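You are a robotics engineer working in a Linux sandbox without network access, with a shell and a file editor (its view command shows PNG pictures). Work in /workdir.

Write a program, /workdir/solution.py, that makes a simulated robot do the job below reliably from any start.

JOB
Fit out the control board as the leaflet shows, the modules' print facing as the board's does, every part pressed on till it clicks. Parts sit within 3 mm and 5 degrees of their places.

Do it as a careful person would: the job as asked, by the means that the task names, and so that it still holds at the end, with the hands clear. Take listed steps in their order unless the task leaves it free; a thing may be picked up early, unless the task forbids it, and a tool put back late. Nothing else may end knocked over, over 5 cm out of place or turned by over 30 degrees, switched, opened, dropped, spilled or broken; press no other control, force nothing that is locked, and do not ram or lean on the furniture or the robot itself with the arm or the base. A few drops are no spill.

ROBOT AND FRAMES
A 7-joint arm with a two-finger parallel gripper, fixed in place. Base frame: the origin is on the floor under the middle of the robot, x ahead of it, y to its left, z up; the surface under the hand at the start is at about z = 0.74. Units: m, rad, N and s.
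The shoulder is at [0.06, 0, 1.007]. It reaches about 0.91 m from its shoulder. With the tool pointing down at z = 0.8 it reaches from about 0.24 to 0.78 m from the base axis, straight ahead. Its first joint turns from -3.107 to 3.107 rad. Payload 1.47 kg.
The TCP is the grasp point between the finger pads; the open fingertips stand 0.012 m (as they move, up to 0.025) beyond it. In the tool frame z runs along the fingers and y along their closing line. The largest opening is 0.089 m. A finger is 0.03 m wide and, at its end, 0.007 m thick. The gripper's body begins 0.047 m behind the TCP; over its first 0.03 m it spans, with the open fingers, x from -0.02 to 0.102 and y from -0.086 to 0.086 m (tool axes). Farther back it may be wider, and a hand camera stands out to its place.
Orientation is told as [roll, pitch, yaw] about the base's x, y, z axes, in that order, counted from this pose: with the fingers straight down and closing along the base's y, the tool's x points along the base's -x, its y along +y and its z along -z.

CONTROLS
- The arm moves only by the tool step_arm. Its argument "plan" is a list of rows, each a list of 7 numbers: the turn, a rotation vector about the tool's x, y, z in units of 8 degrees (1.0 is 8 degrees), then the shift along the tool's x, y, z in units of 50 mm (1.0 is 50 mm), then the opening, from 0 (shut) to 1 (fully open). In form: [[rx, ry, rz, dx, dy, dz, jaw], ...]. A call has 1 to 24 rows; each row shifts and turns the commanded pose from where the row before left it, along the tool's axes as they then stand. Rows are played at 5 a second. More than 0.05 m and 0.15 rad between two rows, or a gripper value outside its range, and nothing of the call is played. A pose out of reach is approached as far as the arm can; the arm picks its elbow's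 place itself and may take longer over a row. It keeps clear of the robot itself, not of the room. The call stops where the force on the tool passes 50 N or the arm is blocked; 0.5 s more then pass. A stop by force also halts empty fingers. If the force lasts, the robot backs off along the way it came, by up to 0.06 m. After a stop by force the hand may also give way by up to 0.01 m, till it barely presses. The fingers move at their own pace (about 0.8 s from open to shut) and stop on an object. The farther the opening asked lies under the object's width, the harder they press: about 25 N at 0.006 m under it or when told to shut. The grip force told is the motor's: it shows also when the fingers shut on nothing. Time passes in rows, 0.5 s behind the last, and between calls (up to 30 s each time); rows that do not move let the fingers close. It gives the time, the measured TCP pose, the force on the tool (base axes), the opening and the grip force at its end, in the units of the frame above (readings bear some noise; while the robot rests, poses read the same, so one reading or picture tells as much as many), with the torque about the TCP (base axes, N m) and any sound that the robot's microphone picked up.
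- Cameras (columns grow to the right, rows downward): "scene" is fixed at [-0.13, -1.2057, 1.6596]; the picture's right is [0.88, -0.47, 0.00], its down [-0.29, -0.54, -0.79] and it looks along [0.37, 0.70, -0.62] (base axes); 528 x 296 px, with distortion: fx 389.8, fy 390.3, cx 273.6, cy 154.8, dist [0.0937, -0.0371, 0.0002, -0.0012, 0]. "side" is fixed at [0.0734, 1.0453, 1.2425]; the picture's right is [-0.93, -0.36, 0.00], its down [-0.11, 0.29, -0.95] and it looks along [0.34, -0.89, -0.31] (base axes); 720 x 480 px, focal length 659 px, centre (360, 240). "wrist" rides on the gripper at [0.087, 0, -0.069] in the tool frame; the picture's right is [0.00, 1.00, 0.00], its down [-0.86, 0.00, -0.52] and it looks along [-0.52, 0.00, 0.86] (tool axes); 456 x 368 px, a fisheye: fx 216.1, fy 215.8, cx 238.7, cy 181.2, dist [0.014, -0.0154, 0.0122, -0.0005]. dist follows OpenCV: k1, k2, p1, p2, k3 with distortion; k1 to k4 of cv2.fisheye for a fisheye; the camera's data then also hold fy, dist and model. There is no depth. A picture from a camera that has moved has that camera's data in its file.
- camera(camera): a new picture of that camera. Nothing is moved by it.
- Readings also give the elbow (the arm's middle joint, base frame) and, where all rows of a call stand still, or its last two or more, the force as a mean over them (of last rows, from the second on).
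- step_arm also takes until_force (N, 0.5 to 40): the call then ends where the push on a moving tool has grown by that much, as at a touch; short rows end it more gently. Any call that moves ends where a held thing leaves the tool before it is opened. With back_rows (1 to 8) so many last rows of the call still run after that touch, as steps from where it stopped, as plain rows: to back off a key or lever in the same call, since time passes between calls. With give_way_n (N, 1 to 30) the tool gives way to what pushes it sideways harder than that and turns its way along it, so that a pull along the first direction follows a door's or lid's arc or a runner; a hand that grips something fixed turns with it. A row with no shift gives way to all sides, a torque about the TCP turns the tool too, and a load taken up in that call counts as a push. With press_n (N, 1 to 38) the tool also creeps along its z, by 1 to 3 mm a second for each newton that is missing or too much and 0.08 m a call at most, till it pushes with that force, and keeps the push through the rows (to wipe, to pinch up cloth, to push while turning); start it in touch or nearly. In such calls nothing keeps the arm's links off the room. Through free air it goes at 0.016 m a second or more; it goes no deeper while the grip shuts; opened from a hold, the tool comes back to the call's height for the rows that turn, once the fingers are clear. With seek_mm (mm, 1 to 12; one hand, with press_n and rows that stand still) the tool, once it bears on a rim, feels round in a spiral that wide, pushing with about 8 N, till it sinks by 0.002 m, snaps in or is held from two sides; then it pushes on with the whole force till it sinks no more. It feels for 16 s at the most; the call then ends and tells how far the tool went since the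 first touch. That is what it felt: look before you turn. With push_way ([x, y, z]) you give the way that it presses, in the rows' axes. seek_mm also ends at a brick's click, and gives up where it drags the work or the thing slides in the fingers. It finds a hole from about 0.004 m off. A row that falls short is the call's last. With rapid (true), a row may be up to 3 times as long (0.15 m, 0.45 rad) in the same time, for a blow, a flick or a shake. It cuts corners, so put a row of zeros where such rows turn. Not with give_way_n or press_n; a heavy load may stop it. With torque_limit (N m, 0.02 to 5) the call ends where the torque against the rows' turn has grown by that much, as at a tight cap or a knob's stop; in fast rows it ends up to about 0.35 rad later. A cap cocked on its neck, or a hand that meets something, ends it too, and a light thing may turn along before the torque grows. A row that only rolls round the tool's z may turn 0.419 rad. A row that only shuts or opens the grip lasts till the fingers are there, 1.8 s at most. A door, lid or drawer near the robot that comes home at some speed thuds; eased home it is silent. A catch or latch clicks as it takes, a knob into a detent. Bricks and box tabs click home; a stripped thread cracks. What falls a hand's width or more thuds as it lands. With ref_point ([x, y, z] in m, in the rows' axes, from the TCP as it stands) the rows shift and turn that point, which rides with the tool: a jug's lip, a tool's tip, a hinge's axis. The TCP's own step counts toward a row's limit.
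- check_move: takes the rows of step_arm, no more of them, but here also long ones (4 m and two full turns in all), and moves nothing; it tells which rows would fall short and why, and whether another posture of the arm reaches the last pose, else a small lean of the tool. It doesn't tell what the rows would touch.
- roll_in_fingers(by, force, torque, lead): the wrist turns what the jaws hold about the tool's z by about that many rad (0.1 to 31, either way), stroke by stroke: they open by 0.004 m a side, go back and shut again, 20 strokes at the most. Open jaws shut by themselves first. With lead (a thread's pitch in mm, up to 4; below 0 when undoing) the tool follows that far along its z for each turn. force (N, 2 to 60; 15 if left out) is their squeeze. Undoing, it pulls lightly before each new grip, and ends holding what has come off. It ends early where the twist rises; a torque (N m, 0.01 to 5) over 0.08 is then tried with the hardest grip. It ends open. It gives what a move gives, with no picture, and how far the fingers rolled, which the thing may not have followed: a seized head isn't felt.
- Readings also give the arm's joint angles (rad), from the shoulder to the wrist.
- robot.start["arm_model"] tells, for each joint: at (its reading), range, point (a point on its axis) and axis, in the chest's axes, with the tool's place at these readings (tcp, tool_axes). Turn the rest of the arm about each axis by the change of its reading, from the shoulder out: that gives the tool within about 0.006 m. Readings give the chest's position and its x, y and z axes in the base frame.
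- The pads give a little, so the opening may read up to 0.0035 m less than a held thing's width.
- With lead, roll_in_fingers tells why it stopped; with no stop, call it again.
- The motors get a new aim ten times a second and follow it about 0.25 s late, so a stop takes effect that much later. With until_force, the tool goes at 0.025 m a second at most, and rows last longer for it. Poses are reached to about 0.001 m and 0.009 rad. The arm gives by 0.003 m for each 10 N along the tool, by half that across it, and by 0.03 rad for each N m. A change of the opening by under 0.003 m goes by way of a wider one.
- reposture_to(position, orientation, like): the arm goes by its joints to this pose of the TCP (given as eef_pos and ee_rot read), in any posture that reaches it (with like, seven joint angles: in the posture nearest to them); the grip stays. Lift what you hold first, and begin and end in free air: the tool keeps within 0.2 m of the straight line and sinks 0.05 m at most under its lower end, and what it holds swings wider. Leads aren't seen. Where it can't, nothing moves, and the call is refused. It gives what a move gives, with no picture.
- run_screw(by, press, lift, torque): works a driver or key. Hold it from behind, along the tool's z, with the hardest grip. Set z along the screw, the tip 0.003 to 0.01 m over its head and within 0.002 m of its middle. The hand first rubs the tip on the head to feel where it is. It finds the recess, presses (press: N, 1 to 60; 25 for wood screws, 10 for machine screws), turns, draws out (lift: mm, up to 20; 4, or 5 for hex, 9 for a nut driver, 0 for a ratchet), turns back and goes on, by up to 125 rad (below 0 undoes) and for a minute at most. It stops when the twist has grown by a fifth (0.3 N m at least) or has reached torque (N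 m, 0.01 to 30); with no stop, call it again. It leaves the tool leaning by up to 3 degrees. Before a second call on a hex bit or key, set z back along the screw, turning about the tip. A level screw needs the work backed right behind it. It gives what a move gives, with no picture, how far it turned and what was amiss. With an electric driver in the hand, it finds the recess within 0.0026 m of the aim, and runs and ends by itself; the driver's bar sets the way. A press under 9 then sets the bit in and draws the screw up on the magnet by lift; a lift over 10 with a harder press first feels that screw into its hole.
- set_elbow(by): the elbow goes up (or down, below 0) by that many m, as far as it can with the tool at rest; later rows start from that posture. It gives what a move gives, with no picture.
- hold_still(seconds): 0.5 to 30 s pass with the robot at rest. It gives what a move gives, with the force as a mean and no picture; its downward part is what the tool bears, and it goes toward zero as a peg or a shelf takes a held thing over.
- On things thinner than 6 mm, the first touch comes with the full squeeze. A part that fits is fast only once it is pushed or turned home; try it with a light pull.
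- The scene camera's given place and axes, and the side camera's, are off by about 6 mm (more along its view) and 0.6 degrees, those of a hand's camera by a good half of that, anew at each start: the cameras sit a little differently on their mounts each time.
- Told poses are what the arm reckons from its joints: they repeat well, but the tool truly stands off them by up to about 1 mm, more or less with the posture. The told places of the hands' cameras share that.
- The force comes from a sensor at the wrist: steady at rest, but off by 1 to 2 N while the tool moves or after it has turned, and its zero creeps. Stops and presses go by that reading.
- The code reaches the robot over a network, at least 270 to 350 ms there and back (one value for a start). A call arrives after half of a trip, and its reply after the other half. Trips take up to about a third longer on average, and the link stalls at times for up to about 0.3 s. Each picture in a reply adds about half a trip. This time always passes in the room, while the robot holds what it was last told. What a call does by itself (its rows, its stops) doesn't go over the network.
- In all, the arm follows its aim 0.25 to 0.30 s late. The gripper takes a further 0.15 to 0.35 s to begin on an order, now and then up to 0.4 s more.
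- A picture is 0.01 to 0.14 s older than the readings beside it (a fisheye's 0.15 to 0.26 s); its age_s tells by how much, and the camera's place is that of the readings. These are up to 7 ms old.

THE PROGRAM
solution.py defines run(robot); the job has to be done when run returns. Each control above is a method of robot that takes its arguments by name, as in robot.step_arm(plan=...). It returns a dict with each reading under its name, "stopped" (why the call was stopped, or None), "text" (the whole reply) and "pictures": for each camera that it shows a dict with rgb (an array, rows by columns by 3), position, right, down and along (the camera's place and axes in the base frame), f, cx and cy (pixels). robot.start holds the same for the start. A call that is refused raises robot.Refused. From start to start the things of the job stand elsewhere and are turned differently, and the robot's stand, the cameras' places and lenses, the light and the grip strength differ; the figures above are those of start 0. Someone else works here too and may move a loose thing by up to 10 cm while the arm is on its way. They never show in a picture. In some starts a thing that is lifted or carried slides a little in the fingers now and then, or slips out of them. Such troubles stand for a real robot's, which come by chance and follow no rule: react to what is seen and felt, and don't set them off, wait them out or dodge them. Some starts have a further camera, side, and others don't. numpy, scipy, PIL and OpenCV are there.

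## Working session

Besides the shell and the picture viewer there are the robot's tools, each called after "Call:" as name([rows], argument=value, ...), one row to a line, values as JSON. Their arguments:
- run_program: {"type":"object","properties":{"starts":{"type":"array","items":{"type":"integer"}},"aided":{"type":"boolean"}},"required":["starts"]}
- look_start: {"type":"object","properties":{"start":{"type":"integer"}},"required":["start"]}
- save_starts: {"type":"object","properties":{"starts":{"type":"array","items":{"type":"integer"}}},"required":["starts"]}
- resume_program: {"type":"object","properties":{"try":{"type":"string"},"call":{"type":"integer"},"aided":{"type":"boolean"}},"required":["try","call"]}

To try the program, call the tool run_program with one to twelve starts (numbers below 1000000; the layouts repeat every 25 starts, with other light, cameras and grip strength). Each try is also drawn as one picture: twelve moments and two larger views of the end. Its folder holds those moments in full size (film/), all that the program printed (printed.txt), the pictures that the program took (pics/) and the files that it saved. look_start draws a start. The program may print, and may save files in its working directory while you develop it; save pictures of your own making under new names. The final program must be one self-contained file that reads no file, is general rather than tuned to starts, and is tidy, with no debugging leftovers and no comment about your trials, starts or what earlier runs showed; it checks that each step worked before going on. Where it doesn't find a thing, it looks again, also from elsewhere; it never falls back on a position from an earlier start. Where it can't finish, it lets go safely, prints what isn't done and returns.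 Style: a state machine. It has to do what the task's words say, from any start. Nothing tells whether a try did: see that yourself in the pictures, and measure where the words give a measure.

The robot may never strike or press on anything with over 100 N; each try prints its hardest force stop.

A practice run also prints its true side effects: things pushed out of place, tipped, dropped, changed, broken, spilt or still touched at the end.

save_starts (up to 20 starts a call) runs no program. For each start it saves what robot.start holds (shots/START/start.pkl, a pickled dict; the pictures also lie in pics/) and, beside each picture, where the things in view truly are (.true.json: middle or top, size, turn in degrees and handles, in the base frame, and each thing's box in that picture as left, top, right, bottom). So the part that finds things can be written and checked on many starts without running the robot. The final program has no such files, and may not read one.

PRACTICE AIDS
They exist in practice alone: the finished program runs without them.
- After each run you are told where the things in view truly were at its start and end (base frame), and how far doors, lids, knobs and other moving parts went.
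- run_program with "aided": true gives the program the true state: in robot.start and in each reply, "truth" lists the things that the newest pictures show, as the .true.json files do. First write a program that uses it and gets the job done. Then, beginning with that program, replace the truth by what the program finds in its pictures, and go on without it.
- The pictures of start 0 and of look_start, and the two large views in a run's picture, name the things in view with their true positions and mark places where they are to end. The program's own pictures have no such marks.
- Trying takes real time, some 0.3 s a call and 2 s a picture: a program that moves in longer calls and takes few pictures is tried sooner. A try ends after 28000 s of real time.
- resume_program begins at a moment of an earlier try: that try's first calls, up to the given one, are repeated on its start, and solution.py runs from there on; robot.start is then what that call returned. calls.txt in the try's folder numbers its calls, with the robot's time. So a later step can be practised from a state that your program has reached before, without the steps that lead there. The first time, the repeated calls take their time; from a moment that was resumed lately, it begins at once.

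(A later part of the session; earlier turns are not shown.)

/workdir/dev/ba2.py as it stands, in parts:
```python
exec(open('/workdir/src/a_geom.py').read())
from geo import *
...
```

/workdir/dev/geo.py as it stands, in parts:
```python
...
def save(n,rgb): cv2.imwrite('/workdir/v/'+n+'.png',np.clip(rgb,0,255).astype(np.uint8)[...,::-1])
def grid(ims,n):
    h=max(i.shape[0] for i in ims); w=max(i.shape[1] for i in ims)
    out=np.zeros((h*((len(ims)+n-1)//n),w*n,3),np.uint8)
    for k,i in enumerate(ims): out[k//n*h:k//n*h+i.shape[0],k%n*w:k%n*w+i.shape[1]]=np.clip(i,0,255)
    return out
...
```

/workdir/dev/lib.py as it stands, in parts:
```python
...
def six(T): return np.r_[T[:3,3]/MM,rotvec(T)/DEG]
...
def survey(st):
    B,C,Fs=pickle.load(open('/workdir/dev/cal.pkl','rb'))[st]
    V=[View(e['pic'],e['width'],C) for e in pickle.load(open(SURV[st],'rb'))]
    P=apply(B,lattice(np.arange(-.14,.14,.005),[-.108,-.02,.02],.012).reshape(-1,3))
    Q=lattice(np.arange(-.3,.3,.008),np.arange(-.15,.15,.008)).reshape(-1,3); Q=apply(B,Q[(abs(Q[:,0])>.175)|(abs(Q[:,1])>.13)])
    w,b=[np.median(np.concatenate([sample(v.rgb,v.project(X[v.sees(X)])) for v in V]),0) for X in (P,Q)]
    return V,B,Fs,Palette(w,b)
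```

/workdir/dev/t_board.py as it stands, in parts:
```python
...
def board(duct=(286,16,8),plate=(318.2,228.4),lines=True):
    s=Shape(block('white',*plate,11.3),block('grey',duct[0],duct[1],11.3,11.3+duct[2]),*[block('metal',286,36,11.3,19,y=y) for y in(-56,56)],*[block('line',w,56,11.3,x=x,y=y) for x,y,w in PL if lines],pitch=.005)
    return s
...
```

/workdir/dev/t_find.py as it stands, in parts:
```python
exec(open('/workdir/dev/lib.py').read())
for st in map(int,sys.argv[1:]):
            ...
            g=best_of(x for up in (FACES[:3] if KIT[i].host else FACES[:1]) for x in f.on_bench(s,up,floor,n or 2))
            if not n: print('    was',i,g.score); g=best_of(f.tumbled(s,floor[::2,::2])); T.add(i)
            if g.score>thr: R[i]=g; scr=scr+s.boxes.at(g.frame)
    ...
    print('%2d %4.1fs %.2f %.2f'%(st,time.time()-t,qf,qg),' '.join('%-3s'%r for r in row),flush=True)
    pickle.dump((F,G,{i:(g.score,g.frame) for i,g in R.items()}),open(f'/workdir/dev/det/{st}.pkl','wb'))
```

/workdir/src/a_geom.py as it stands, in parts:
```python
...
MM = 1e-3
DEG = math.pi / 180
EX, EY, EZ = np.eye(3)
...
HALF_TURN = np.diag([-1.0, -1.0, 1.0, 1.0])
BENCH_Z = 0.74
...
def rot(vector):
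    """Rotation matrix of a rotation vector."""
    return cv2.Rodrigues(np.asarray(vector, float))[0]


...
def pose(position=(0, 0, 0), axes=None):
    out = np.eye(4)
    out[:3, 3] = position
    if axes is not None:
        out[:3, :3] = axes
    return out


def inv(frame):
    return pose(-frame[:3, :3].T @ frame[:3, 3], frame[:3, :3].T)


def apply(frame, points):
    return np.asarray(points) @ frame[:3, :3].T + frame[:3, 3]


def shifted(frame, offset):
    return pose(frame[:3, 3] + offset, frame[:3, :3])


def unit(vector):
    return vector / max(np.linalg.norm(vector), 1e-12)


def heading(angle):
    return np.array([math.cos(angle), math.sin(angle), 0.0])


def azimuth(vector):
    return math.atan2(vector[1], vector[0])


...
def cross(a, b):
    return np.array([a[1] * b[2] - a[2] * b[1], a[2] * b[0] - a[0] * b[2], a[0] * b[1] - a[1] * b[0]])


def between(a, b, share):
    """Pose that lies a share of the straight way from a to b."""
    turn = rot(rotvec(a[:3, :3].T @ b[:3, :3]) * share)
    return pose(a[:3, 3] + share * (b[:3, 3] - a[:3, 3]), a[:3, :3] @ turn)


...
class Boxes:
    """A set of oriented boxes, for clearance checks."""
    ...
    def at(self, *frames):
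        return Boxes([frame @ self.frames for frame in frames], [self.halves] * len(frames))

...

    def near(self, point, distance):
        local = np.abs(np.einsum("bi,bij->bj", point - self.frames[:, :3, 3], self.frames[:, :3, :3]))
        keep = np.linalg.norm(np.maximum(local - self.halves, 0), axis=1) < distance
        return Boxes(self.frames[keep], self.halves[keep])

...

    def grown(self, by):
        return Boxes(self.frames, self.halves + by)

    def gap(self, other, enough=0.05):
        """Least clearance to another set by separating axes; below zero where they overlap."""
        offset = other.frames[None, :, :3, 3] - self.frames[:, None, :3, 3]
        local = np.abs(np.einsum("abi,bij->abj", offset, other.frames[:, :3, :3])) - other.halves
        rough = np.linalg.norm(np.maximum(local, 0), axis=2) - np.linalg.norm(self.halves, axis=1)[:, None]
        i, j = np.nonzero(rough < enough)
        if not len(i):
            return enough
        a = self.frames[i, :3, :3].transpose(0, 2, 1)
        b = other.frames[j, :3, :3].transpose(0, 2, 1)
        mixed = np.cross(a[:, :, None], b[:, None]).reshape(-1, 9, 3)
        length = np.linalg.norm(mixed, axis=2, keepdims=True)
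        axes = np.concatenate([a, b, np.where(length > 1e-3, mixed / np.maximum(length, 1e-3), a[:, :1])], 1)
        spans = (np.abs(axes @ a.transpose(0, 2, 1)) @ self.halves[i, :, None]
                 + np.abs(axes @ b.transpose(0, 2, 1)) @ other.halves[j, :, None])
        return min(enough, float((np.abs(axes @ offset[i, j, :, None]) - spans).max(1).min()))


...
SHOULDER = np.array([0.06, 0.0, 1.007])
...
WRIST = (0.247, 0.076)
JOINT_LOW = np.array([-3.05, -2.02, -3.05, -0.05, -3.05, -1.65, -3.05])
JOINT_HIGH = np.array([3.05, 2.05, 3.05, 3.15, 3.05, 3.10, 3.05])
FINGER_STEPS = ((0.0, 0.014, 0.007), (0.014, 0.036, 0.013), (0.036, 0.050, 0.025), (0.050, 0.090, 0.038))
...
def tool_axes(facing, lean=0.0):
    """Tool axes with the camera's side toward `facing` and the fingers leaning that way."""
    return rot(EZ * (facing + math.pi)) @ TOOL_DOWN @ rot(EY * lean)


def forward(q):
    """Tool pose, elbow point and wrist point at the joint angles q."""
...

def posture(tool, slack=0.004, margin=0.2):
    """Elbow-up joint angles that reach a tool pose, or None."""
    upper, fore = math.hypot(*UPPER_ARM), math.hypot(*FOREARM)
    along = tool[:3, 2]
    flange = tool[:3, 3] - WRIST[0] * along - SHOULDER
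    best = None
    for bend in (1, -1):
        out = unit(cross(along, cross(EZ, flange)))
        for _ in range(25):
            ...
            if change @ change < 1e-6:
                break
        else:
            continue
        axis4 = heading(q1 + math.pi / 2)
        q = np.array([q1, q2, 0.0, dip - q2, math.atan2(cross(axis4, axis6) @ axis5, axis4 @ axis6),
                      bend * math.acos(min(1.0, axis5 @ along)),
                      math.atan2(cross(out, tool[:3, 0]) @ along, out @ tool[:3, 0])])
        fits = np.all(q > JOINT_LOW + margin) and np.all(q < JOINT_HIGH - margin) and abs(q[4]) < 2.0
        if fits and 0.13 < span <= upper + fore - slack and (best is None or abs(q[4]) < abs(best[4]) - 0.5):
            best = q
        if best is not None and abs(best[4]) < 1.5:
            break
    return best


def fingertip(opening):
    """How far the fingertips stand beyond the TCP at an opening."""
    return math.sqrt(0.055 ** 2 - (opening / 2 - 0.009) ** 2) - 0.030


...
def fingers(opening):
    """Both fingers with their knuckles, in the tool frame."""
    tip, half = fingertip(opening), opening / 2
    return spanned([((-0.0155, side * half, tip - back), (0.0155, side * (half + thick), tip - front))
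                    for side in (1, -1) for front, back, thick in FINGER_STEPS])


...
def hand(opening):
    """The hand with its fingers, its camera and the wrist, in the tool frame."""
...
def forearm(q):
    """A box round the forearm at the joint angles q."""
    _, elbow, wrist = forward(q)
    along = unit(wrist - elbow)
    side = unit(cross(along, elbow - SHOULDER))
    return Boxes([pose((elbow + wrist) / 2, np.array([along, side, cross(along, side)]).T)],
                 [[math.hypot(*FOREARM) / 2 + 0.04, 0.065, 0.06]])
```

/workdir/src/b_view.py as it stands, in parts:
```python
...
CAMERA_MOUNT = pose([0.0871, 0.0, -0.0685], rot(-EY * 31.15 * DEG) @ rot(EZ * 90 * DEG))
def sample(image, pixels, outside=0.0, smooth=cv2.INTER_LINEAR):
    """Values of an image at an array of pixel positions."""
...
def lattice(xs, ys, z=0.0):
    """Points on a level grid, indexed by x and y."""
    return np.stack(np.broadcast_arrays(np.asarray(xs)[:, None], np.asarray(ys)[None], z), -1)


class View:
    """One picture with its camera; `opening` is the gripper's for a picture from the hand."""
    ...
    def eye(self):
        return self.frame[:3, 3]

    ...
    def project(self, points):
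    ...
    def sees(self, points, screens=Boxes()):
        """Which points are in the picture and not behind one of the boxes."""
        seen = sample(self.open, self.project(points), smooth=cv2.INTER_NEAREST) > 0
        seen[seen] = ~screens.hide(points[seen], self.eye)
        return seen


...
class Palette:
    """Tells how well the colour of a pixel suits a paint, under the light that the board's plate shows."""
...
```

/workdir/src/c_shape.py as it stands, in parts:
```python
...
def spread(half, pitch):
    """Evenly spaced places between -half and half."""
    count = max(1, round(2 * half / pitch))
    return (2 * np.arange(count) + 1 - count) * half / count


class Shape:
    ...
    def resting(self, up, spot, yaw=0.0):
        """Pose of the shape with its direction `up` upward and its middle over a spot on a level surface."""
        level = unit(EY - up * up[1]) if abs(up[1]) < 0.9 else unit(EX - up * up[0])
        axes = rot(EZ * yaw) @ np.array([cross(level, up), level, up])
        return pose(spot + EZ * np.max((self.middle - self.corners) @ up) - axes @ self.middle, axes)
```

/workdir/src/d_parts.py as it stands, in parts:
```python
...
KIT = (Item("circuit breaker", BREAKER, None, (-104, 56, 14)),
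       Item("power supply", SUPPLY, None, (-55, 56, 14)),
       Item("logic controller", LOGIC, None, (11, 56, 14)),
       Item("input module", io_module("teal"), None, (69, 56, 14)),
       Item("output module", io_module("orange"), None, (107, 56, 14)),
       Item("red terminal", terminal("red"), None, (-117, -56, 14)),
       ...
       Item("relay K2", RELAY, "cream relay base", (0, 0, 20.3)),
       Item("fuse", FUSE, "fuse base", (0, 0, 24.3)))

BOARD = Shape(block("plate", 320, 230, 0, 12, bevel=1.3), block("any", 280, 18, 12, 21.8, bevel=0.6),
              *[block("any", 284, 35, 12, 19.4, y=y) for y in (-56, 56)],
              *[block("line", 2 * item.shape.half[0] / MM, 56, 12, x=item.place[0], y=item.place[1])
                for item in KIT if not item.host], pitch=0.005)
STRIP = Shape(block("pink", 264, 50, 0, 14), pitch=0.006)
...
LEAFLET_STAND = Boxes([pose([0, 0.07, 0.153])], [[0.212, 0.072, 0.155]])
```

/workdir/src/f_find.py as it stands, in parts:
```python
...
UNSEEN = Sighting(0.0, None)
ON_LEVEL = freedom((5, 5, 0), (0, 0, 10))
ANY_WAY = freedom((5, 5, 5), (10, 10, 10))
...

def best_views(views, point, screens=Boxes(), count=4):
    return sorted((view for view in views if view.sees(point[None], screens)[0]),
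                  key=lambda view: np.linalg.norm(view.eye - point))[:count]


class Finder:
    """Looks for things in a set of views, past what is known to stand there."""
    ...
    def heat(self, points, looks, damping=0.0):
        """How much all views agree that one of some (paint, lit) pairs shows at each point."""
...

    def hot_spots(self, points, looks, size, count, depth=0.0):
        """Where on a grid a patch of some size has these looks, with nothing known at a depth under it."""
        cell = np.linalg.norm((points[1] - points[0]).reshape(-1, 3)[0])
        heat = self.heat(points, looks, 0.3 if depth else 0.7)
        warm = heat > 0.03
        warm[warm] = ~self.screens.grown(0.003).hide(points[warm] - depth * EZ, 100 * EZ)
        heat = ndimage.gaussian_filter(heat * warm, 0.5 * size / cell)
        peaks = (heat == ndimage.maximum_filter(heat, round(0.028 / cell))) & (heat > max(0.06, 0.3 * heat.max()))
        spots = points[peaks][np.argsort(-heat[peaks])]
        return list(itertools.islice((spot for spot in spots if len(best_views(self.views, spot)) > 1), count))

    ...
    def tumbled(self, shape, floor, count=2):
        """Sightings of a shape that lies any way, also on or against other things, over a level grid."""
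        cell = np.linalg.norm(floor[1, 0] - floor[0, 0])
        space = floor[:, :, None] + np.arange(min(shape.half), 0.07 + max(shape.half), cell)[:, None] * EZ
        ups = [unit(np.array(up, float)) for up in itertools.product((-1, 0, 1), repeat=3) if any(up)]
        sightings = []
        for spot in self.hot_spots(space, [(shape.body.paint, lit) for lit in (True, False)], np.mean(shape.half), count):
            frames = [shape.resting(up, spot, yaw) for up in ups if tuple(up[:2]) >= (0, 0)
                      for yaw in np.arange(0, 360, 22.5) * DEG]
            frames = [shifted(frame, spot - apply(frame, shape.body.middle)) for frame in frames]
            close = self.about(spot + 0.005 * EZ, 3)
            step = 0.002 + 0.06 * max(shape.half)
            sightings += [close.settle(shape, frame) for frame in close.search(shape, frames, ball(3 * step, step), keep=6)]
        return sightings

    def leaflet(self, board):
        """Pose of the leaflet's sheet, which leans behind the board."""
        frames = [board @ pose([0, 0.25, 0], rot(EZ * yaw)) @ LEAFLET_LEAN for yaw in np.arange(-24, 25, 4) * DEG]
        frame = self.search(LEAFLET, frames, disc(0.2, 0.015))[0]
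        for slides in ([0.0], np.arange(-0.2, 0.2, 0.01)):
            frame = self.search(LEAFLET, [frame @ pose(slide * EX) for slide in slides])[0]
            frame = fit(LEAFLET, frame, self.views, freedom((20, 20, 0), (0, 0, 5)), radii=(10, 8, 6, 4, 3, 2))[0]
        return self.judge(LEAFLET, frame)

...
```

View /workdir/v/a.png

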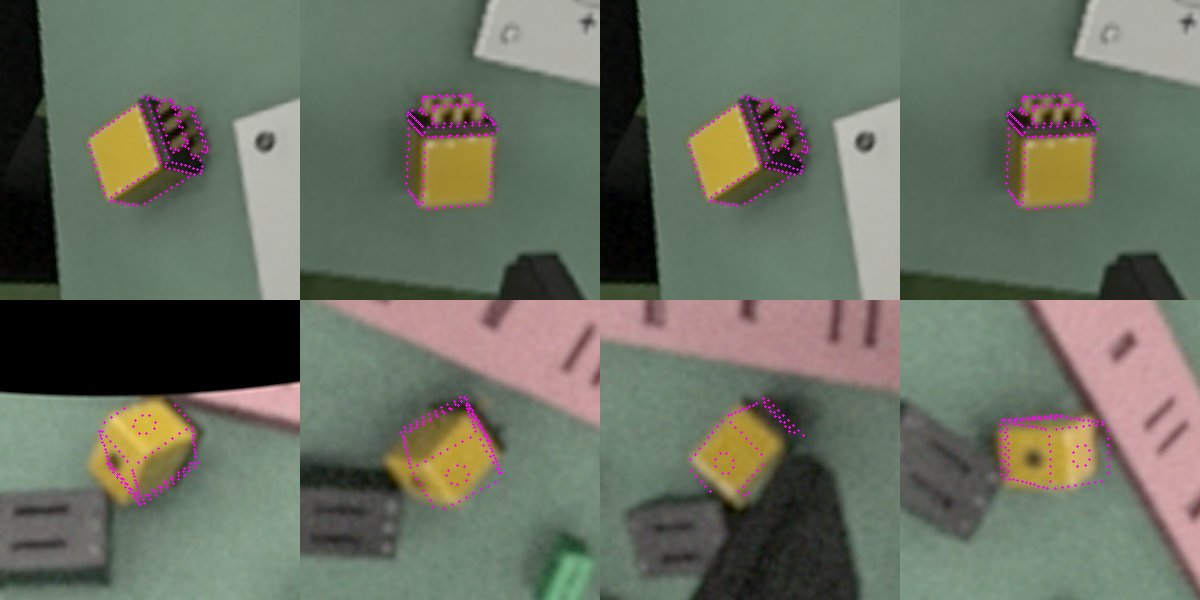

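```bash
cd /workdir; export OMP_NUM_THREADS=1; python - <<'E'
p='src/a_geom.py'; s=open(p).read()
s=s.replace('''JOINT_LOW = np.array([-3.05, -2.02, -3.05, -0.05, -3.05, -1.65, -3.05])
JOINT_HIGH = np.array([3.05, 2.05, 3.05, 3.15, 3.05, 3.10, 3.05])''','''JOINT_LOW = np.array([-2.85, -1.82, -2.85, 0.15, -2.0, -1.45, -2.85])
JOINT_HIGH = np.array([2.85, 1.85, 2.85, 3.08, 2.0, 2.90, 2.85])
ELBOW_BACK = -0.06
FULL_OPENING = 0.0888''')
s=s.replace("def posture(tool, slack=0.004, margin=0.2):","def posture(tool, slack=0.004):")
s=s.replace('''        fits = np.all(q > JOINT_LOW + margin) and np.all(q < JOINT_HIGH - margin) and abs(q[4]) < 2.0
''','''        fits = np.all(q > JOINT_LOW) and np.all(q < JOINT_HIGH) and forward(q)[1][0] > ELBOW_BACK
''')
s=s.replace('''    def grown(self, by):''','''    def lowest(self):
        return self.corners()[:, 2].min()

    def grown(self, by):''')
s=s.replace('''    def near(self, point, distance):
        local = np.abs(np.einsum("bi,bij->bj", point - self.frames[:, :3, 3], self.frames[:, :3, :3]))
        keep = np.linalg.norm(np.maximum(local - self.halves, 0), axis=1) < distance
''','''    def distances(self, points):
        """From each point to each box."""
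        local = np.einsum("...bi,bij->...bj", points[..., None, :] - self.frames[:, :3, 3], self.frames[:, :3, :3])
        return np.linalg.norm(np.maximum(np.abs(local) - self.halves, 0), axis=-1)

    def near(self, point, distance):
        keep = self.distances(point) < distance
''')
s=s.replace('''        offset = other.frames[None, :, :3, 3] - self.frames[:, None, :3, 3]
        local = np.abs(np.einsum("abi,bij->abj", offset, other.frames[:, :3, :3])) - other.halves
        rough = np.linalg.norm(np.maximum(local, 0), axis=2) - np.linalg.norm(self.halves, axis=1)[:, None]
''','''        rough = other.distances(self.frames[:, :3, 3]) - np.linalg.norm(self.halves, axis=1)[:, None]
''')
s=s.replace('''        return min(enough, float((np.abs(axes @ offset[i, j, :, None]) - spans).max(1).min()))''','''        offsets = other.frames[j, :3, 3:] - self.frames[i, :3, 3:]
        return min(enough, float((np.abs(axes @ offsets) - spans).max(1).min()))''')
s=s.replace('''def fingertip(''','''def reachable(*tools):
    return all(posture(tool, 0.008) is not None for tool in tools)


def fingertip(''')
open(p,'w').write(s)
E
cat > src/g_room.py <<'E'


# --------------------------------------------------------------------------- the room and planning in it

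Move = namedtuple("Move", "item tool hover width opening target")
BENCH = Boxes([pose([0.5, 0.0, BENCH_Z - 0.1])], [[1.5, 1.5, 0.1]])
ARM_FOOT = Boxes([pose([SHOULDER[0], 0.0, 0.83])], [[0.07, 0.07, 0.1]])
CRUISE_Z = BENCH_Z + 0.115
LEANS = np.arange(-30, 66, 7.5) * DEG
LET_GO = 0.008


def lifted(tool, load, way=EZ, height=CRUISE_Z):
    """The tool pose moved along a way until all of its load is above a height."""
    return shifted(tool, way * max(0.035, height - load.at(tool).lowest()) / way[2])


def within_reach(tool, farthest=1.0):
    """The tool pose moved toward or away from the shoulder as little as the arm needs, or None."""
    out = (tool[:3, 3] - SHOULDER) * (1, 1, 0)
    first = min(0.0, farthest - np.linalg.norm(out))
    tools = (shifted(tool, unit(out) * (first + k * 0.015)) for k in sorted(range(-25, 15), key=abs))
    return next(filter(reachable, tools), None)


def tumbles(frame):
    """How many quarter turns a part is from standing upright."""
    return round(math.acos(np.clip(frame[2, 2], -1, 1)) / (math.pi / 2))


def grip_width(shape, axis):
    return 2 * float(shape.half @ axis)


def grasps(shape, frame, axis, up, leans):
    """Tool poses that grip a part across one of its axes, each with a merit in mm for how well the pads bear."""
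    u, v = (e for e in np.eye(3) if e @ axis == 0)
    half, centre = shape.body.half, apply(frame, np.where(axis, shape.middle, shape.body.middle))
    face = np.array([s * u + t * v for s in spread(half @ u, MM) for t in spread(half @ v, MM)]) @ frame[:3, :3].T
    tip = fingertip(grip_width(shape, axis))
    for across, lean in itertools.product((frame[:3, :3] @ axis, -frame[:3, :3] @ axis), leans):
        axes = np.array([cross(up, across), across, -up]).T @ rot(EY * lean)
        if not reachable(pose(centre - 0.03 * axes[:, 2], axes)):
            continue
        x, _, z = (face @ axes).T
        deepest = min(z.max() - 0.002, z.min() + 0.036)
        for aside, depth in itertools.product(np.arange(-7, 8) * 0.003, np.arange(deepest, z.min() + 0.004, -0.0015)):
            bears = (np.abs(x - aside) < 0.014) & (z < depth)
            if bears.sum() > 40:
                lever = np.linalg.norm(face[bears, :2].mean(0))
                merit = 1.5 * bears.sum() ** 0.42 - (0.4 * lever + 0.15 * abs(aside)) / MM - 3 * abs(lean)
                yield merit, pose(centre + axes @ [aside, 0, depth - tip], axes)


class Room:
    """Where everything stands, and the ways of the hand between these things."""

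    def __init__(self):
        self.board = self.strip = self.leaflet = None
        self.loose = {}
        self.mounted = []
        self.bare = np.zeros((0, 3))

    def seat(self, item):
        host = self.board if item.host is None else self.seat(ITEMS[item.host])
        return host @ pose(np.multiply(item.place, MM))

    def things(self, *without):
        """Boxes round all known things but some items."""
        sets = [(BOARD.boxes, self.board), (STRIP.boxes, self.strip), (LEAFLET_STAND, self.leaflet)]
        sets += [(item.shape.boxes, self.seat(item)) for item in self.mounted if item not in without]
        sets += [(item.shape.boxes, frame) for item, frame in self.loose.items() if item not in without]
        return sum((boxes.at(frame) for boxes, frame in sets if frame is not None), ARM_FOOT)

    def route(self, joints, goal, load):
        """Joint angles to swing through so that arm and load get to a tool pose clear of everything, or None."""
        things = self.things() + BENCH

        def clear(a, b):
            path = np.linspace(a, b, 3 + int(np.abs((b - a) * (1, 1, 1, 1, 0.5, 0.5, 0.25)).max() / 0.04))
            gaps = [(load.at(forward(q)[0]) + forearm(q)).gap(things, 0.02) for q in path]
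            return min(gaps) > min(gaps[0], max(gaps[-1], 0.01)) - 0.004

        ways = [[goal]]
        for height, farthest in ((CRUISE_Z + 0.03, 0.6), (CRUISE_Z + 0.06, 0.45), (CRUISE_Z + 0.18, 0.4)):
            first, last = (within_reach(lifted(tool, load, EZ, height), farthest) for tool in (forward(joints)[0], goal))
            ways += [[tool for tool in way if tool is not None] + [goal] for way in ([first], [last], [first, last])]
        for way in ways:
            stops = [joints] + [posture(tool) for tool in way]
            if all(q is not None for q in stops) and all(map(clear, stops, stops[1:])):
                return stops[1:]
        return None

    def lookout(self, eye, facing=None, lean=20 * DEG):
        """A free tool pose that brings the hand's camera near a place, or None."""
        things = self.things() + BENCH
        out = azimuth(eye - SHOULDER)
        axes = tool_axes(out if facing is None else facing, lean)
        for retreat in np.arange(0, 0.2, 0.015):
            tool = within_reach(pose(eye - axes @ CAMERA_MOUNT[:3, 3] + retreat * (EZ - heading(out)), axes))
            if tool is not None and (hand(FULL_OPENING).at(tool) + forearm(posture(tool))).gap(things) > 0.03:
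                return tool
        return None

    def seat_gap(self, item, held, width):
        """Clearance of the hand when it lets go of a part in its seat; below zero where it cannot get there."""
        tool = self.seat(item) @ inv(held)
        if not reachable(tool, lifted(tool, item.shape.boxes.at(held))):
            return -1.0
        return (hand(width + LET_GO) + fingers(width)).at(tool).gap(self.things(item), 0.004)

    def best_pick(self, item, frame, options, onward, without=()):
        """The best of some (merit, tool pose, width) options that the hand has room for, or None.

        `onward` gives a bonus of at most 8 for going on with a grip, or None where that cannot be done."""
        others = self.things(item, *without).near(frame[:3, 3], 0.45)
        around = others + item.shape.boxes.at(frame)
        best, most = None, -math.inf
        for merit, tool, width in sorted(options, key=lambda option: -option[0]):
            if merit + 18 <= most:
                break
            shut = hand(width).at(tool)
            if shut.lowest() < BENCH_Z + 0.0025 or shut.gap(others, 0.002) < 0.001:
                continue
            openings = [min(width + 2 * play, FULL_OPENING) for play in (0.008, 0.005, 0.003)]
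            gap, opening = max((hand(opening).at(tool).gap(around, 0.005), opening) for opening in openings)
            merit += 2 * gap / MM
            bonus = onward(inv(tool) @ frame, width) if gap > 0.001 and merit + 8 > most else None
            if bonus is None or merit + bonus <= most or not reachable(tool) or forearm(posture(tool)).gap(others) < 0:
                continue
            for way in (unit(EZ - tool[:3, 1] * tool[2, 1]), unit(EZ - tool[:3, 1] * tool[2, 1] - tool[:3, 2])):
                hover = lifted(tool, hand(width) + item.shape.boxes.at(inv(tool) @ frame), way)
                path = [between(tool, hover, share) for share in (0.05, 0.12, 0.25, 0.45, 0.7, 1)]
                if (reachable(hover) and np.abs(posture(hover) - posture(tool)).max() < 0.9
                        and hand(opening).at(*path).gap(around, 0.002) > 0.0008):
                    best, most = Move(item, tool, hover, width, opening, None), merit + bonus
                    break
        return best

    def plan_mount(self, item, without=()):
        """A grip straight from above the part with which it can be pressed into its seat."""
        frame, width = self.loose[item], grip_width(item.shape, EY)
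        turns = (np.eye(4), HALF_TURN) if item in KEYED_ONLY else (np.eye(4),)

        def onward(held, _):
            gap = min(self.seat_gap(item, held @ turn, width) for turn in turns)
            return 2 * gap / MM if gap > 0.001 else None

        if frame[2, 2] < 0.7:
            return None
        options = [(merit, tool, width) for merit, tool in grasps(item.shape, frame, EY, frame[:3, 2], [0.0])]
        return self.best_pick(item, frame, [option for option in options if option[0] > 7], onward, without)

    @staticmethod
    def rest_for(shape, held, width):
        """The most upright way to set a held part down, as its direction that then points up, or None."""
        corners = apply(inv(held), hand(width).corners())
        return next((up for up in FACES if held[2, :3] @ up < -0.38
                     and (corners @ up).min() > (shape.corners @ up).min() + 0.0025), None)

    def plan_regrip(self, item, frame, without=()):
        """Any grip with which the part can be set down elsewhere, as upright as can be."""
        shape, options = item.shape, []
        for axis, handicap in ((EY, 0), (EX, 1), (EZ, 15)):
            across, width = frame[:3, :3] @ axis, grip_width(shape, axis)
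            if abs(across[2]) < 0.72:
                for merit, tool in grasps(shape, frame, axis, unit(EZ - across * across[2]), LEANS):
                    up = self.rest_for(shape, inv(tool) @ frame, width)
                    if up is not None:
                        options.append((merit - handicap + 9 * up[2], tool, width))
        return self.best_pick(item, frame, options, lambda held, width: 8, without)

    def free_place(self, item, held, width):
        """A pose on the bench where a held part can be set down and gripped well again, or None."""
        up, things = self.rest_for(item.shape, held, width), self.things(item)
        if up is None:
            return None
        space = things.distances(self.bare + 0.01 * EZ).min(1)
        stretch = np.abs(np.linalg.norm((self.bare - SHOULDER)[:, :2], axis=1) - 0.47)
        cost = (np.linalg.norm(self.bare - self.board[:3, 3], axis=1) + 6 * np.maximum(stretch - 0.08, 0)
                - 12 * np.minimum(space, max(item.shape.half) + 0.055))
        load = hand(width + 2 * LET_GO) + item.shape.boxes.at(held)
        aims = 0
        for spot, turn in itertools.product(self.bare[np.argsort(cost)[:150]], (0, 40, -40, 80, -80, 115, -115)):
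            facing = azimuth((item.shape.resting(up, spot) @ inv(held))[:3, 0])
            frame = item.shape.resting(up, spot, azimuth(spot - SHOULDER) + turn * DEG - facing)
            tool = frame @ inv(held)
            hover = lifted(tool, load)
            if (load.at(tool, hover).gap(things) > 0.012 and reachable(tool, hover) and abs(posture(tool)[5]) > 0.25
                    and np.abs(posture(hover) - posture(tool)).max() < 0.7):
                aims += 1
                onward = None if up[2] > 0 or aims > 8 else self.plan_regrip(item, frame)
                if onward is None or self.rest_for(item.shape, inv(onward.tool) @ frame, onward.width)[2] > up[2]:
                    return frame
        return None

    def plan(self, item):
        """The next pick toward mounting an item: of the item itself, or of a neighbour that is in the way."""
        def pick(*without):
            return self.plan_mount(item, without) or self.plan_regrip(item, self.loose[item], without)

        move = self.plan_mount(item)
        if move is not None:
            return move._replace(target=self.seat(item))
        move = pick()
        distances = {other: np.linalg.norm(frame[:3, 3] - self.loose[item][:3, 3]) for other, frame in self.loose.items()}
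        neighbours = [other for other in sorted(distances, key=distances.get) if other != item][:3]
        if move is None:
            for other in sorted(neighbours, key=lambda other: pick(other) is None):
                move = move or self.plan_regrip(other, self.loose[other])
        return move
E
python - <<'E'
p='/workdir/src/d_parts.py'; s=open(p).read()
s=s.replace('''(0, 0, 24.3)))
''','''(0, 0, 24.3)))
ITEMS = {item.name: item for item in KIT}
KEYED_ONLY = [item for item in KIT if item.name.endswith(("terminal", "base"))]
''')
open(p,'w').write(s)
E
cd dev; cat > t_plan.py <<'E'
exec(open('/workdir/dev/lib.py').read())
for st in map(int,sys.argv[1:]):
    B=pickle.load(open('/workdir/dev/cal.pkl','rb'))[st][0]; F,G,R=pickle.load(open(f'/workdir/dev/det/{st}.pkl','rb'))
    r=Room(); r.board,r.leaflet,r.strip=B,F,G; r.loose={KIT[i]:f for i,(s,f) in R.items() if s>.4}
    r.bare=apply(B,lattice(np.arange(-.55,.5,.02),np.arange(-.16,.3,.02))).reshape(-1,3)
    t=time.time(); out=[]
    for i,it in enumerate(KIT):
        if it not in r.loose: out.append(f'{i}:?'); r.mounted.append(it); continue
        for k in range(5):
            m=r.plan(it)
            if m is None: out.append(f'{i}:NONE'); break
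            fr=r.loose[m.item]; held=inv(m.tool)@fr
            gap=hand(m.opening).at(m.tool).gap(r.things())/MM
            if m.target is not None:
                if gap<4.5 or abs(held[0,3])>.004 or len(sys.argv)==2: out.append(f'{i}:[gap{gap:.1f} x{held[0,3]/MM:.0f} tip{(held[2,3]-fingertip(m.width))/MM:.0f}]')
                break
            p=r.free_place(m.item,held,m.width)
            if p is None: out.append(f'{i}:NOPLACE'); break
            T=p@inv(held)
            out.append(f'{i}{"" if m.item==it else "<"+str(KIT.index(m.item))}:t{tumbles(fr)}>{tumbles(p)} {"xyz"[int(np.argmax(abs(held[1,:3])))]} l{np.arcsin(m.tool[2,0])/DEG:.0f}>{np.arcsin(T[2,0])/DEG:.0f}'+(f' gap{gap:.1f}' if gap<4.5 else ''))
            r.loose[m.item]=p
        del r.loose[it]; r.mounted.append(it)
    print(st,'%.0fs'%(time.time()-t),' | '.join(out),flush=True)
E
sed -i 's/g=best_of(f.tumbled(s,floor\[::2,::2\]))/g=best_of([g]+f.tumbled(s,floor[::2,::2]))/' t_find.py
(timeout 560 python t_find.py 0 1 2 3 4 5 6 7 8 9 10 11 12 > /tmp/o1 & timeout 560 python t_find.py 13 14 15 16 17 18 19 20 21 22 23 24 > /tmp/o2; wait); cat /tmp/o1 /tmp/o2; python t_plan.py 17
```

```text
    was 9 0.23909497284652995
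 0 12.6s 0.87 0.97 79  76  81  79  78  70  69f 68  82f 62L141T? 82f 68  83  74  73  65? 60  73?
 1 11.8s 0.88 0.95 85  73  84  77  78  68  78  71f 81f 83f 86  68  83  82  69  71? 68  83?
    was 16 0.4658746413673739
 2 16.7s 0.86 0.97 83  78  75  83  81  70  70  73f 86f 80f 81  66  83  81  76  73  49L91T? 80?
 3 12.1s 0.88 0.96 74  74  75  72  71  62f 66  69  81  75  80  62  80  64  68  69? 64  75?
 4 13.1s 0.91 0.97 81  79  83  78  77  65  70  69f 80  83f 84f 65  75  72  71  68? 61L90 75?
    was 8 0.0
 5 12.2s 0.90 0.98 77  75  84  84  82  74  76f 73  77L1Tf 85  86  69  83  80  71  68? 68  82?
 6 12.9s 0.92 0.93 78  73  75  82  69  68f 71  72  82f 84  88f 67  76  72L90 70(8d) 72? 71  74?
 7 12.2s 0.89 0.97 76  76  83  72  74  72f 75  74  82  78  88f 66  79  77  74  68  66? 86?
    was 16 0.44321387546124513
 8 16.7s 0.92 0.96 80  68  80  82  81  67  68  66f 80f 82  87f 61  77  75  70  64  61L31T? 77?
 9 12.9s 0.92 0.97 68  66  81  79  78  66f 69f 71  79  78f 88  63  78  76  65  69? 62  71?
    was 5 0.5696320719337907
10 16.3s 0.92 0.96 72  75  76  81  78  61Tf 68  72  79f 69  84f 65  80  77  70  65? 65  79?
11 13.1s 0.88 0.96 82  76  79  86  80  75f 77  74f 78f 81f 85f 66  82  77  62  68? 64  76?
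12 13.9s 0.87 0.98 72  70  85  72  75  65f 75f 66f 81  80  82f 60  77  77  65  63? 62  75?
13 12.4s 0.89 0.96 73  75  80  81  76  69f 78f 72f 80f 79f 81f 63  75  68L90 74  73? 69  80?
14 11.9s 0.87 0.95 78  73  80  82  76  67f 62f 77f 81  80  84f 69  78  72  66  72? 72  83?
    was 11 0.5782525796849771
15 19.7s 0.91 0.93 72  74  76  79  81  64f 70f 64  75f 76  80  58T 73  72  61  66  64? 72?
16 12.3s 0.90 0.92 79  63  78  80  78  66f 75  63f 80  82f 86  65  81  79  71  65? 64  76?
17 13.0s 0.90 0.98 76  75  84  85  77  80f 78  69  83f 87  88  69  78  78  73  67  64? 74L90?
18 13.4s 0.91 0.96 79  77  84  84  82  72f 77f 71f 83  87  85f 70  82  80  71L90 74  66? 82?
    was 13 0.5084732947030398
19 15.2s 0.88 0.93 81  74  83  87  71  73  82  74f 83  85  87f 72  79  72L4T 66  70? 69  66L90?
20 11.7s 0.91 0.98 73  73  82  79  77  66  77f 71  83  89  87f 70  79  78  67  72? 67  75?
21 13.2s 0.92 0.97 79  70  82  75  74  74  71f 69  80f 85f 83f 73  75  69L90 71  71? 63  71?
22 12.7s 0.89 0.97 78  73  83  81  81  74f 73  74f 84f 84f 87f 69  79  78  71  76? 69  73?
    was 16 0.5638049447577006
23 18.4s 0.92 0.97 71  77  83  80  67  68  70f 63  78f 78  81f 60  76  68  65  62? 59L92T 73?
    was 1 0.5533370723502935
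    was 11 0.0
24 23.4s 0.90 0.96 72  66L145T? 77  77  74  64  66  63f 72f 69  82f 64L2T 77  74  69  67  65? 80?
17 4s 0:[gap8.0 x0 tip12] | 1:[gap8.0 x0 tip35] | 2:[gap8.0 x0 tip25] | 3:[gap8.0 x0 tip21] | 4:[gap8.0 x0 tip21] | 5:[gap8.0 x0 tip8] | 6:[gap6.9 x0 tip8] | 7:t0>0 y l0>0 | 7:[gap8.0 x0 tip8] | 8:[gap8.0 x0 tip8] | 9:[gap5.1 x0 tip14] | 10:[gap8.0 x0 tip8] | 11:[gap8.0 x0 tip8] | 12:[gap8.0 x0 tip11] | 13:[gap8.0 x0 tip11] | 14:[gap8.0 x0 tip11] | 15:[gap8.0 x0 tip13] | 16:[gap8.0 x0 tip13] | 17:t1>1 y l-7>-7 | 17:t1>0 y l-22>68 | 17:[gap8.0 x3 tip11]
```

```bash
cd /workdir/dev; export OMP_NUM_THREADS=1; (timeout 560 python t_plan.py 0 1 2 3 4 5 6 7 8 9 10 11 12 > /tmp/o1 2>&1 & timeout 560 python t_plan.py 13 14 15 16 17 18 19 20 21 22 23 24 > /tmp/o2 2>&1; wait); cat /tmp/o1 /tmp/o2; cat t_cal.py
```

```text
0 3s 4:t0>0 y l-7>-7 | 6:t0>0 x l22>22 | 9:t2>1 x l-23>66 | 9:t1>0 x l-22>68
1 2s 0:t0>0 x l38>37 | 1:t0>0 y l-7>-7 | 2:[gap8.0 x9 tip25]
2 3s 1:t0>0 y l-30>-30 | 2:[gap8.0 x-15 tip25] | 5:[gap1.2 x0 tip8] | 6:t0>0 x l30>30 | 8:[gap3.0 x0 tip8] | 16:t1>1 y l0>1 | 16:t1>0 y l-22>67
3 9s 2:t0>0 x l-7>-7 | 5:t0>0 x l7>7 | 6:t0>0 y l30>30 | 15:t0>0 x l15>15
4 3s 0:t0>0 x l38>38 | 1:t0>0 y l15>15 | 3:t0>0 y l7>7 | 5:t0>0 x l15>15 | 7:[gap3.4 x0 tip14] | 16:t1>0 x l-22>68
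5 5s 1:t0>0 y l30>30 | 3:t0>0 y l22>22 | 4:t0>0 y l7>7 | 6:t0>0 y l38>37 | 10:[gap4.3 x-3 tip8] | 12:t0>0 x l-15>-15 | 16:t0>0 x l-7>-7
6 7s 1:[gap1.5 x12 tip35] | 2:t0>0 y l-7>-7 | 3:t0>0 x l22>22 | 12:t0>0 x l7>7 | 13:t1>1 y l-22>-22 | 13:t1>0 y l-22>67 | 14:t0>0 x l22>22 | 15:t0>0 x l15>15 | 17:[gap3.0 x3 tip18]
7 5s 2:t0>0 x l-15>-15 | 8:t0>0 x l15>15 | 13:t0>0 x l-22>-22 | 15:t0>0 x l7>7 | 17:t0>0 x l7>7
8 4s 1:t0>0 y l45>45 | 3:t0>0 x l22>22 | 8:t0>0 x l15>15 | 9:[gap2.7 x6 tip18] | 15:t0>0 y l15>15 | 16:t0>0 x l0>-30
9 2s 4:t0>0 y l22>22 | 9:t0>0 y l-22>-22 | 15:t0>0 y l15>15
10 1s 5:[gap4.9 x9 tip14] | 10:t0>0 x l15>15 | 11:[gap8.0 x-21 tip8] | 16:t0>0 x l-22>-22
11 2s 2:t0>0 x l7>7 | 11:t0>0 x l45>45 | 17:t0>0 x l38>38
12 2s 16:t0>0 y l38>37 | 17:t0>0 x l15>15
13 3s 1:t0>0 y l-22>-22 | 4:t0>0 y l7>7 | 10:t0>0 y l-7>-7 | 11:t0>0 y l-7>-7 | 13:t1>1 y l22>22 | 13:t1>0 y l-22>68
14 2s 3:t0>0 x l15>15 | 8:t0>0 x l22>22 | 14:t0>0 x l-7>-7
15 1s 1:t0>0 x l22>22 | 6:t0>0 y l-15>-15 | 9:[gap4.8 x6 tip21] | 13:t0>0 x l7>7
16 3s 0:t0>0 y l15>15 | 1:t0>0 y l-7>-7 | 13:[gap3.5 x0 tip11]
17 4s 7:t0>0 y l0>0 | 17:t1>1 y l-7>-7 | 17:t1>0 y l-22>68
18 11s 1:t0>0 y l22>22 | 3:t0>0 y l15>15 | 10:t0>0 x l15>15 | 11:t0>0 y l52>52 gap2.4 | 12:t0>0 x l-7>-7 | 14:t1>1 y l0>0 | 14:t1>1 y l0>0 | 14:t1>1 y l0>0 | 14:t1>1 y l0>0 | 14:t1>1 y l0>0
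19 4s 1:t0>0 y l15>15 | 2:t0>0 x l15>15 | 3:t0>0 y l30>30 | 5:[gap7.4 x6 tip8] | 6:t0>0 x l7>7 | 14:t0>0 x l7>7 | 17:t1>1 y l7>7 | 17:t1>0 y l-22>67
20 2s 2:t0>0 y l45>45 | 4:t0>0 y l15>15 | 14:t0>0 x l22>22 | 17:t0>0 x l38>37
21 4s 8:t0>0 y l15>15 | 13:t1>1 y l0>0 | 13:t1>0 y l-22>68 | 15:[gap5.4 x-12 tip18] | 17:t0>0 x l-7>-7
22 2s 1:[gap8.0 x-9 tip35] | 2:t0>0 y l7>7 | 3:t0>0 y l52>52 | 6:t0>0 x l15>15 | 17:t0>0 y l15>15
23 4s 1:[gap8.0 x15 tip35] | 3:t0>0 y l30>30 | 5:[gap4.0 x0 tip8] | 6:t0>0 x l7>7 | 9:t0>0 y l-7>-7 | 13:[gap8.0 x-6 tip11] | 15:[gap8.0 x-6 tip13] | 16:t1>0 y l52>-40
24 5s 1:t2>1 x l54>-1 | 1:t1>0 x l-22>68 | 2:t0>0 y l-15>-15 | 10:t0>0 y l60>60
exec(open('/workdir/dev/lib.py').read())
M=freedom([3,3,7],[.4]*3); out=pickle.load(open('cal.pkl','rb')) if os.path.exists('cal.pkl') else {}
for st in sorted(SURV):
    if st in out: continue
    L=pickle.load(open(SURV[st],'rb')); S=pickle.load(open(f'../shots/{st}/start.pkl','rb'))
    V=[View(e['pic'],e['width']) for e in L]
    m,B0=sight_board(View(S['pictures']['scene']))
    vs=sorted(V,key=lambda v:np.linalg.norm(v.eye-B0[:3,3]))[:3]
    m,B=max((sight_board(v) for v in vs),key=lambda r:r[0])
    B1,q=fit(BOARD,B,vs,freedom([20,20,0],[0,0,5]),radii=(8,6,4,3))
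    B1,q=fit(BOARD,B1,V,freedom([20,20,.2],[.05,.05,5]),mount=M,radii=(3,3,2,2,1.4,1,1))
    C=inv(V[0].told)@V[0].frame
    th=truth(st); Fs=[]
    for it,t in zip(KIT,th):
        Fs.append(pose([*t['centre'][:2],.74],rot(EZ*t['yaw']*DEG)) if t['tilt']<5 and np.allclose(t['size'][:2],2*it.shape.half[:2],atol=.0015) else None)
    E=[]
    for i,F in enumerate(Fs):
        if F is None: continue
        scr=BOARD.boxes.at(B1)
        for j,G in enumerate(Fs):
            if G is not None and j!=i and np.linalg.norm((G-F)[:3,3])<.2: scr=scr+Boxes([G@pose(KIT[j].shape.middle)],[KIT[j].shape.half])
        vs=[v for v in V if np.linalg.norm(v.eye-F[:3,3])<.45]
        if not vs: continue
        G,qq=fit(KIT[i].shape,F,vs,freedom([3,3,.01],[.01,.01,4]),scr,radii=(1.5,1,1)); E.append([*(G-F)[:2,3]/MM,six(inv(F)@G)[5],qq]); Fs[i]=G
    print(st,round(m,2),six(B1),six(inv(B)@B1)[[0,1,5]],round(q,2),six(C),len(E),np.mean(E,0),np.std(E,0))
    out[st]=(B1,C,Fs)
pickle.dump(out,open('cal.pkl','wb'))
```

```bash
cd /workdir; export OMP_NUM_THREADS=1; python - <<'E'
p='src/g_room.py'; s=open(p).read()
s=s.replace('''                    up = self.rest_for(shape, inv(tool) @ frame, width)
                    if up is not None:
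                        options.append((merit - handicap + 9 * up[2], tool, width))''','''                    held = inv(tool) @ frame
                    up = self.rest_for(shape, held, width)
                    if up is not None:
                        strain = max(0.0, held[0, :3] @ up - 0.87, -0.51 - held[0, :3] @ up)
                        options.append((merit - handicap + 22 * up[2] - 100 * strain, tool, width))''')
s=s.replace("LEANS = np.arange(-30, 66, 7.5) * DEG","LEANS = np.arange(-30, 61, 7.5) * DEG")
s=s.replace('''        self.bare = np.zeros((0, 3))
''','''        self.floor = self.bare = None
''')
open(p,'w').write(s)

p='src/f_find.py'; s=open(p).read()
s=s.replace('''ON_LEVEL =''','''CELL = 0.004
ON_LEVEL =''',1)
s=s.replace('''    def hot_spots(self, points, looks, size, count, depth=0.0):
        """Where on a grid a patch of some size has these looks, with nothing known at a depth under it."""
        cell = np.linalg.norm((points[1] - points[0]).reshape(-1, 3)[0])
''','''    def hot_spots(self, points, looks, size, count, depth=0.0, cell=CELL):
        """Where on a grid a patch of some size has these looks, with nothing known at a depth under it."""
''')
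s=s.replace('''        cell = np.linalg.norm(floor[1, 0] - floor[0, 0])
        space = floor[:, :, None] + np.arange(min(shape.half), 0.07 + max(shape.half), cell)[:, None] * EZ
''','''        space = floor[::2, ::2, None] + np.arange(min(shape.half), 0.09 + min(shape.half), 2 * CELL)[:, None] * EZ
        looks = [(shape.body.paint, lit) for lit in (True, False)]
''')
s=s.replace("self.hot_spots(space, [(shape.body.paint, lit) for lit in (True, False)], np.mean(shape.half), count):","self.hot_spots(space, looks, np.mean(shape.half), count, cell=2 * CELL):")
s=s.replace('''    def leaflet(self, board):''','''    def bench(self):
        """A grid over the bench top, NaN beyond its edges, and some spots on it that lie well within them."""
        floor = lattice(np.arange(-0.3, 1.1, CELL), np.arange(-1.0, 1.0, CELL), BENCH_Z)
        patches, _ = ndimage.label(ndimage.binary_opening(self.heat(floor, [("bench", True)]) > 0.3, iterations=4))
        largest = np.argwhere(patches == 1 + np.argmax(np.bincount(patches.ravel(), minlength=2)[1:]))
        outside = np.ones(patches.shape, np.uint8)
        cv2.fillConvexPoly(outside, cv2.convexHull(largest[:, ::-1].astype(np.int32)), 0)
        inner = floor[::5, ::5][ndimage.distance_transform_edt(1 - outside)[::5, ::5] * CELL > 0.07]
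        floor[ndimage.distance_transform_edt(outside) * CELL > 0.03] = np.nan
        return floor, inner

    def leaflet(self, board):''')
s=s.replace('''def best_views(''','''def patch(floor, middle, radius):
    """The part of a grid round a point."""
    rows, columns = np.nonzero(np.linalg.norm((floor - middle)[..., :2], axis=2) < radius)
    return floor[rows.min():rows.max() + 1, columns.min():columns.max() + 1] if len(rows) else floor


def best_views(''')
open(p,'w').write(s)

p='src/b_view.py'; s=open(p).read()
open(p,'w').write(s)
E
cat >> src/f_find.py <<'E'


def read_palette(views, board):
    """The palette under the present light, from the board's plate and the bench round it."""
    plate = lattice(np.arange(-0.14, 0.14, 0.005), [-0.108, -0.02, 0.02], 0.012).reshape(-1, 3)
    ring = lattice(np.arange(-0.3, 0.3, 0.008), np.arange(-0.15, 0.15, 0.008)).reshape(-1, 3)
    places = apply(board, plate), apply(board, ring[BOARD.boxes.distances(ring).min(1) > 0.015])
    return Palette(*[np.median(np.concatenate([sample(view.rgb, view.project(points[view.sees(points)]))
                                               for view in views]), 0) for points in places])
E
cd dev; cat > t4.py <<'E'
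exec(open('/workdir/dev/lib.py').read())
ims=[]
for st in range(25):
    V,B,Fs,pal=survey(st); F,G,R=pickle.load(open(f'/workdir/dev/det/{st}.pkl','rb'))
    f=Finder(V,pal,BOARD.boxes.at(B)); floor,inner=f.bench()
    full=lattice(np.arange(-0.3, 1.1, CELL), np.arange(-1.0, 1.0, CELL), BENCH_Z)
    h=f.heat(full,[('bench',True)])
    im=np.dstack([h*255,h*255,np.isnan(floor[...,0])*120]).astype(np.uint8).copy()
    for s,fr in R.values(): cv2.circle(im,(int((fr[1,3]+1)/CELL),int((fr[0,3]+.3)/CELL)),4,(255,0,0),-1)
    ims.append(cv2.resize(im,None,fx=.7,fy=.7)[::-1,::-1])
    S=pickle.load(open(f'../shots/{st}/start.pkl','rb'))
    vs=sorted(V,key=lambda v:np.linalg.norm(v.eye-B[:3,3]))[:3]
    a=Finder(vs,pal,BOARD.boxes.at(B)).leaflet(B); b=Finder(vs+[View(S['pictures']['scene'])],pal,BOARD.boxes.at(B)).leaflet(B)
    print(st,round(a.score,2),six(inv(F)@a.frame),round(b.score,2),six(inv(F)@b.frame))
save('a',grid(ims,5))
E
python t4.py
```

```text
0 0.79 [-0.3  -0.12 -0.07  0.    0.04 -0.07] 0.69 [-5.89 -0.32 -0.19  0.   -0.04  0.07]
1 0.82 [-0.03  0.04  0.02  0.    0.03 -0.05] 0.85 [14.45  1.32  0.77  0.    0.24 -0.41]
2 0.84 [-0.11 -0.02 -0.04  0.    0.02 -0.03] 0.81 [-9.47  1.85  1.07 -0.   -0.63  1.09]
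3 0.85 [ 0.48 -0.71 -0.41 -0.   -0.18  0.32] 0.74 [-8.86 11.39  6.57  0.   -0.73  1.26]
4 0.87 [-0.01 -0.1  -0.06 -0.    0.04 -0.07] 0.88 [-5.46 -0.63 -0.37 -0.    0.13 -0.22]
5 0.79 [-0.07 -0.02 -0.01  0.    0.   -0.  ] 0.67 [-15.71  -2.91  -1.69   0.    -1.13   1.95]
6 0.84 [-0.6  -0.03  0.02  0.    0.03 -0.05] 0.76 [-1.94  7.5   4.34  0.    0.07 -0.13]
7 0.82 [ 0.75 -0.01 -0.   -0.   -0.09  0.14] 0.76 [-0.28  0.56  0.32 -0.    0.01 -0.02]
8 0.89 [-0.41  0.14  0.06  0.    0.1  -0.17] 0.95 [-0.36  0.38  0.22 -0.   -0.01  0.01]
9 0.89 [-0.13  0.08  0.05  0.    0.03 -0.06] 0.69 [ 20.15 -33.83 -19.52   0.     0.61  -1.05]
10 0.84 [-0.03  0.05  0.03  0.   -0.01  0.02] 0.73 [-27.43   0.12   0.07   0.    -0.17   0.3 ]
11 0.86 [ 8.7   0.48  0.29  0.   -0.04  0.07] 0.82 [-0.62 -7.58 -4.38  0.    0.56 -0.96]
12 0.77 [-0.    0.23  0.13  0.   -0.01  0.03] 0.85 [11.78  2.28  1.32 -0.    0.12 -0.21]
13 0.82 [-3.69  0.16  0.12 -0.    0.05 -0.09] 0.86 [-10.06  -0.2   -0.13   0.     0.01  -0.01]
14 0.8 [-0.56  0.14  0.08 -0.    0.09 -0.16] 0.66 [ 3.71 17.62 10.17  0.    1.07 -1.85]
15 0.83 [ 0.2  -0.08 -0.05 -0.   -0.03  0.06] 0.85 [14.4   2.67  1.55  0.    0.52 -0.9 ]
16 0.85 [-0.92  0.16  0.1  -0.    0.   -0.01] 0.66 [25.95 28.09 16.3  -0.    0.91 -1.57]
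17 0.84 [ 0.01  0.19  0.07 -0.   -0.05  0.09] 0.75 [-6.07 -0.09 -0.07 -0.   -0.02  0.03]
18 0.86 [-0.46  0.06  0.04  0.    0.06 -0.1 ] 0.72 [15.15 -0.21 -0.11  0.    0.01 -0.02]
19 0.86 [ 0.57  0.1   0.06 -0.    0.05 -0.09] 0.81 [ 3.57  1.51  0.87 -0.   -0.52  0.9 ]
20 0.85 [-0.32  0.09  0.07 -0.    0.07 -0.12] 0.87 [ 3.12 -0.92 -0.53 -0.    0.1  -0.18]
21 0.87 [-0.06  0.33  0.19  0.   -0.02  0.04] 0.73 [ 8.7  -0.19 -0.1   0.   -0.07  0.13]
22 0.86 [-0.36  0.14  0.08  0.    0.04 -0.08] 0.94 [ 4.8   0.06  0.03 -0.    0.02 -0.05]
23 0.86 [ 0.08  0.19  0.11 -0.    0.01 -0.02] 0.73 [-2.92  0.54  0.3  -0.    0.01 -0.01]
24 0.88 [ 0.07  0.03  0.02  0.    0.05 -0.08] 0.75 [ 4.86  0.03  0.02  0.    0.05 -0.09]
```

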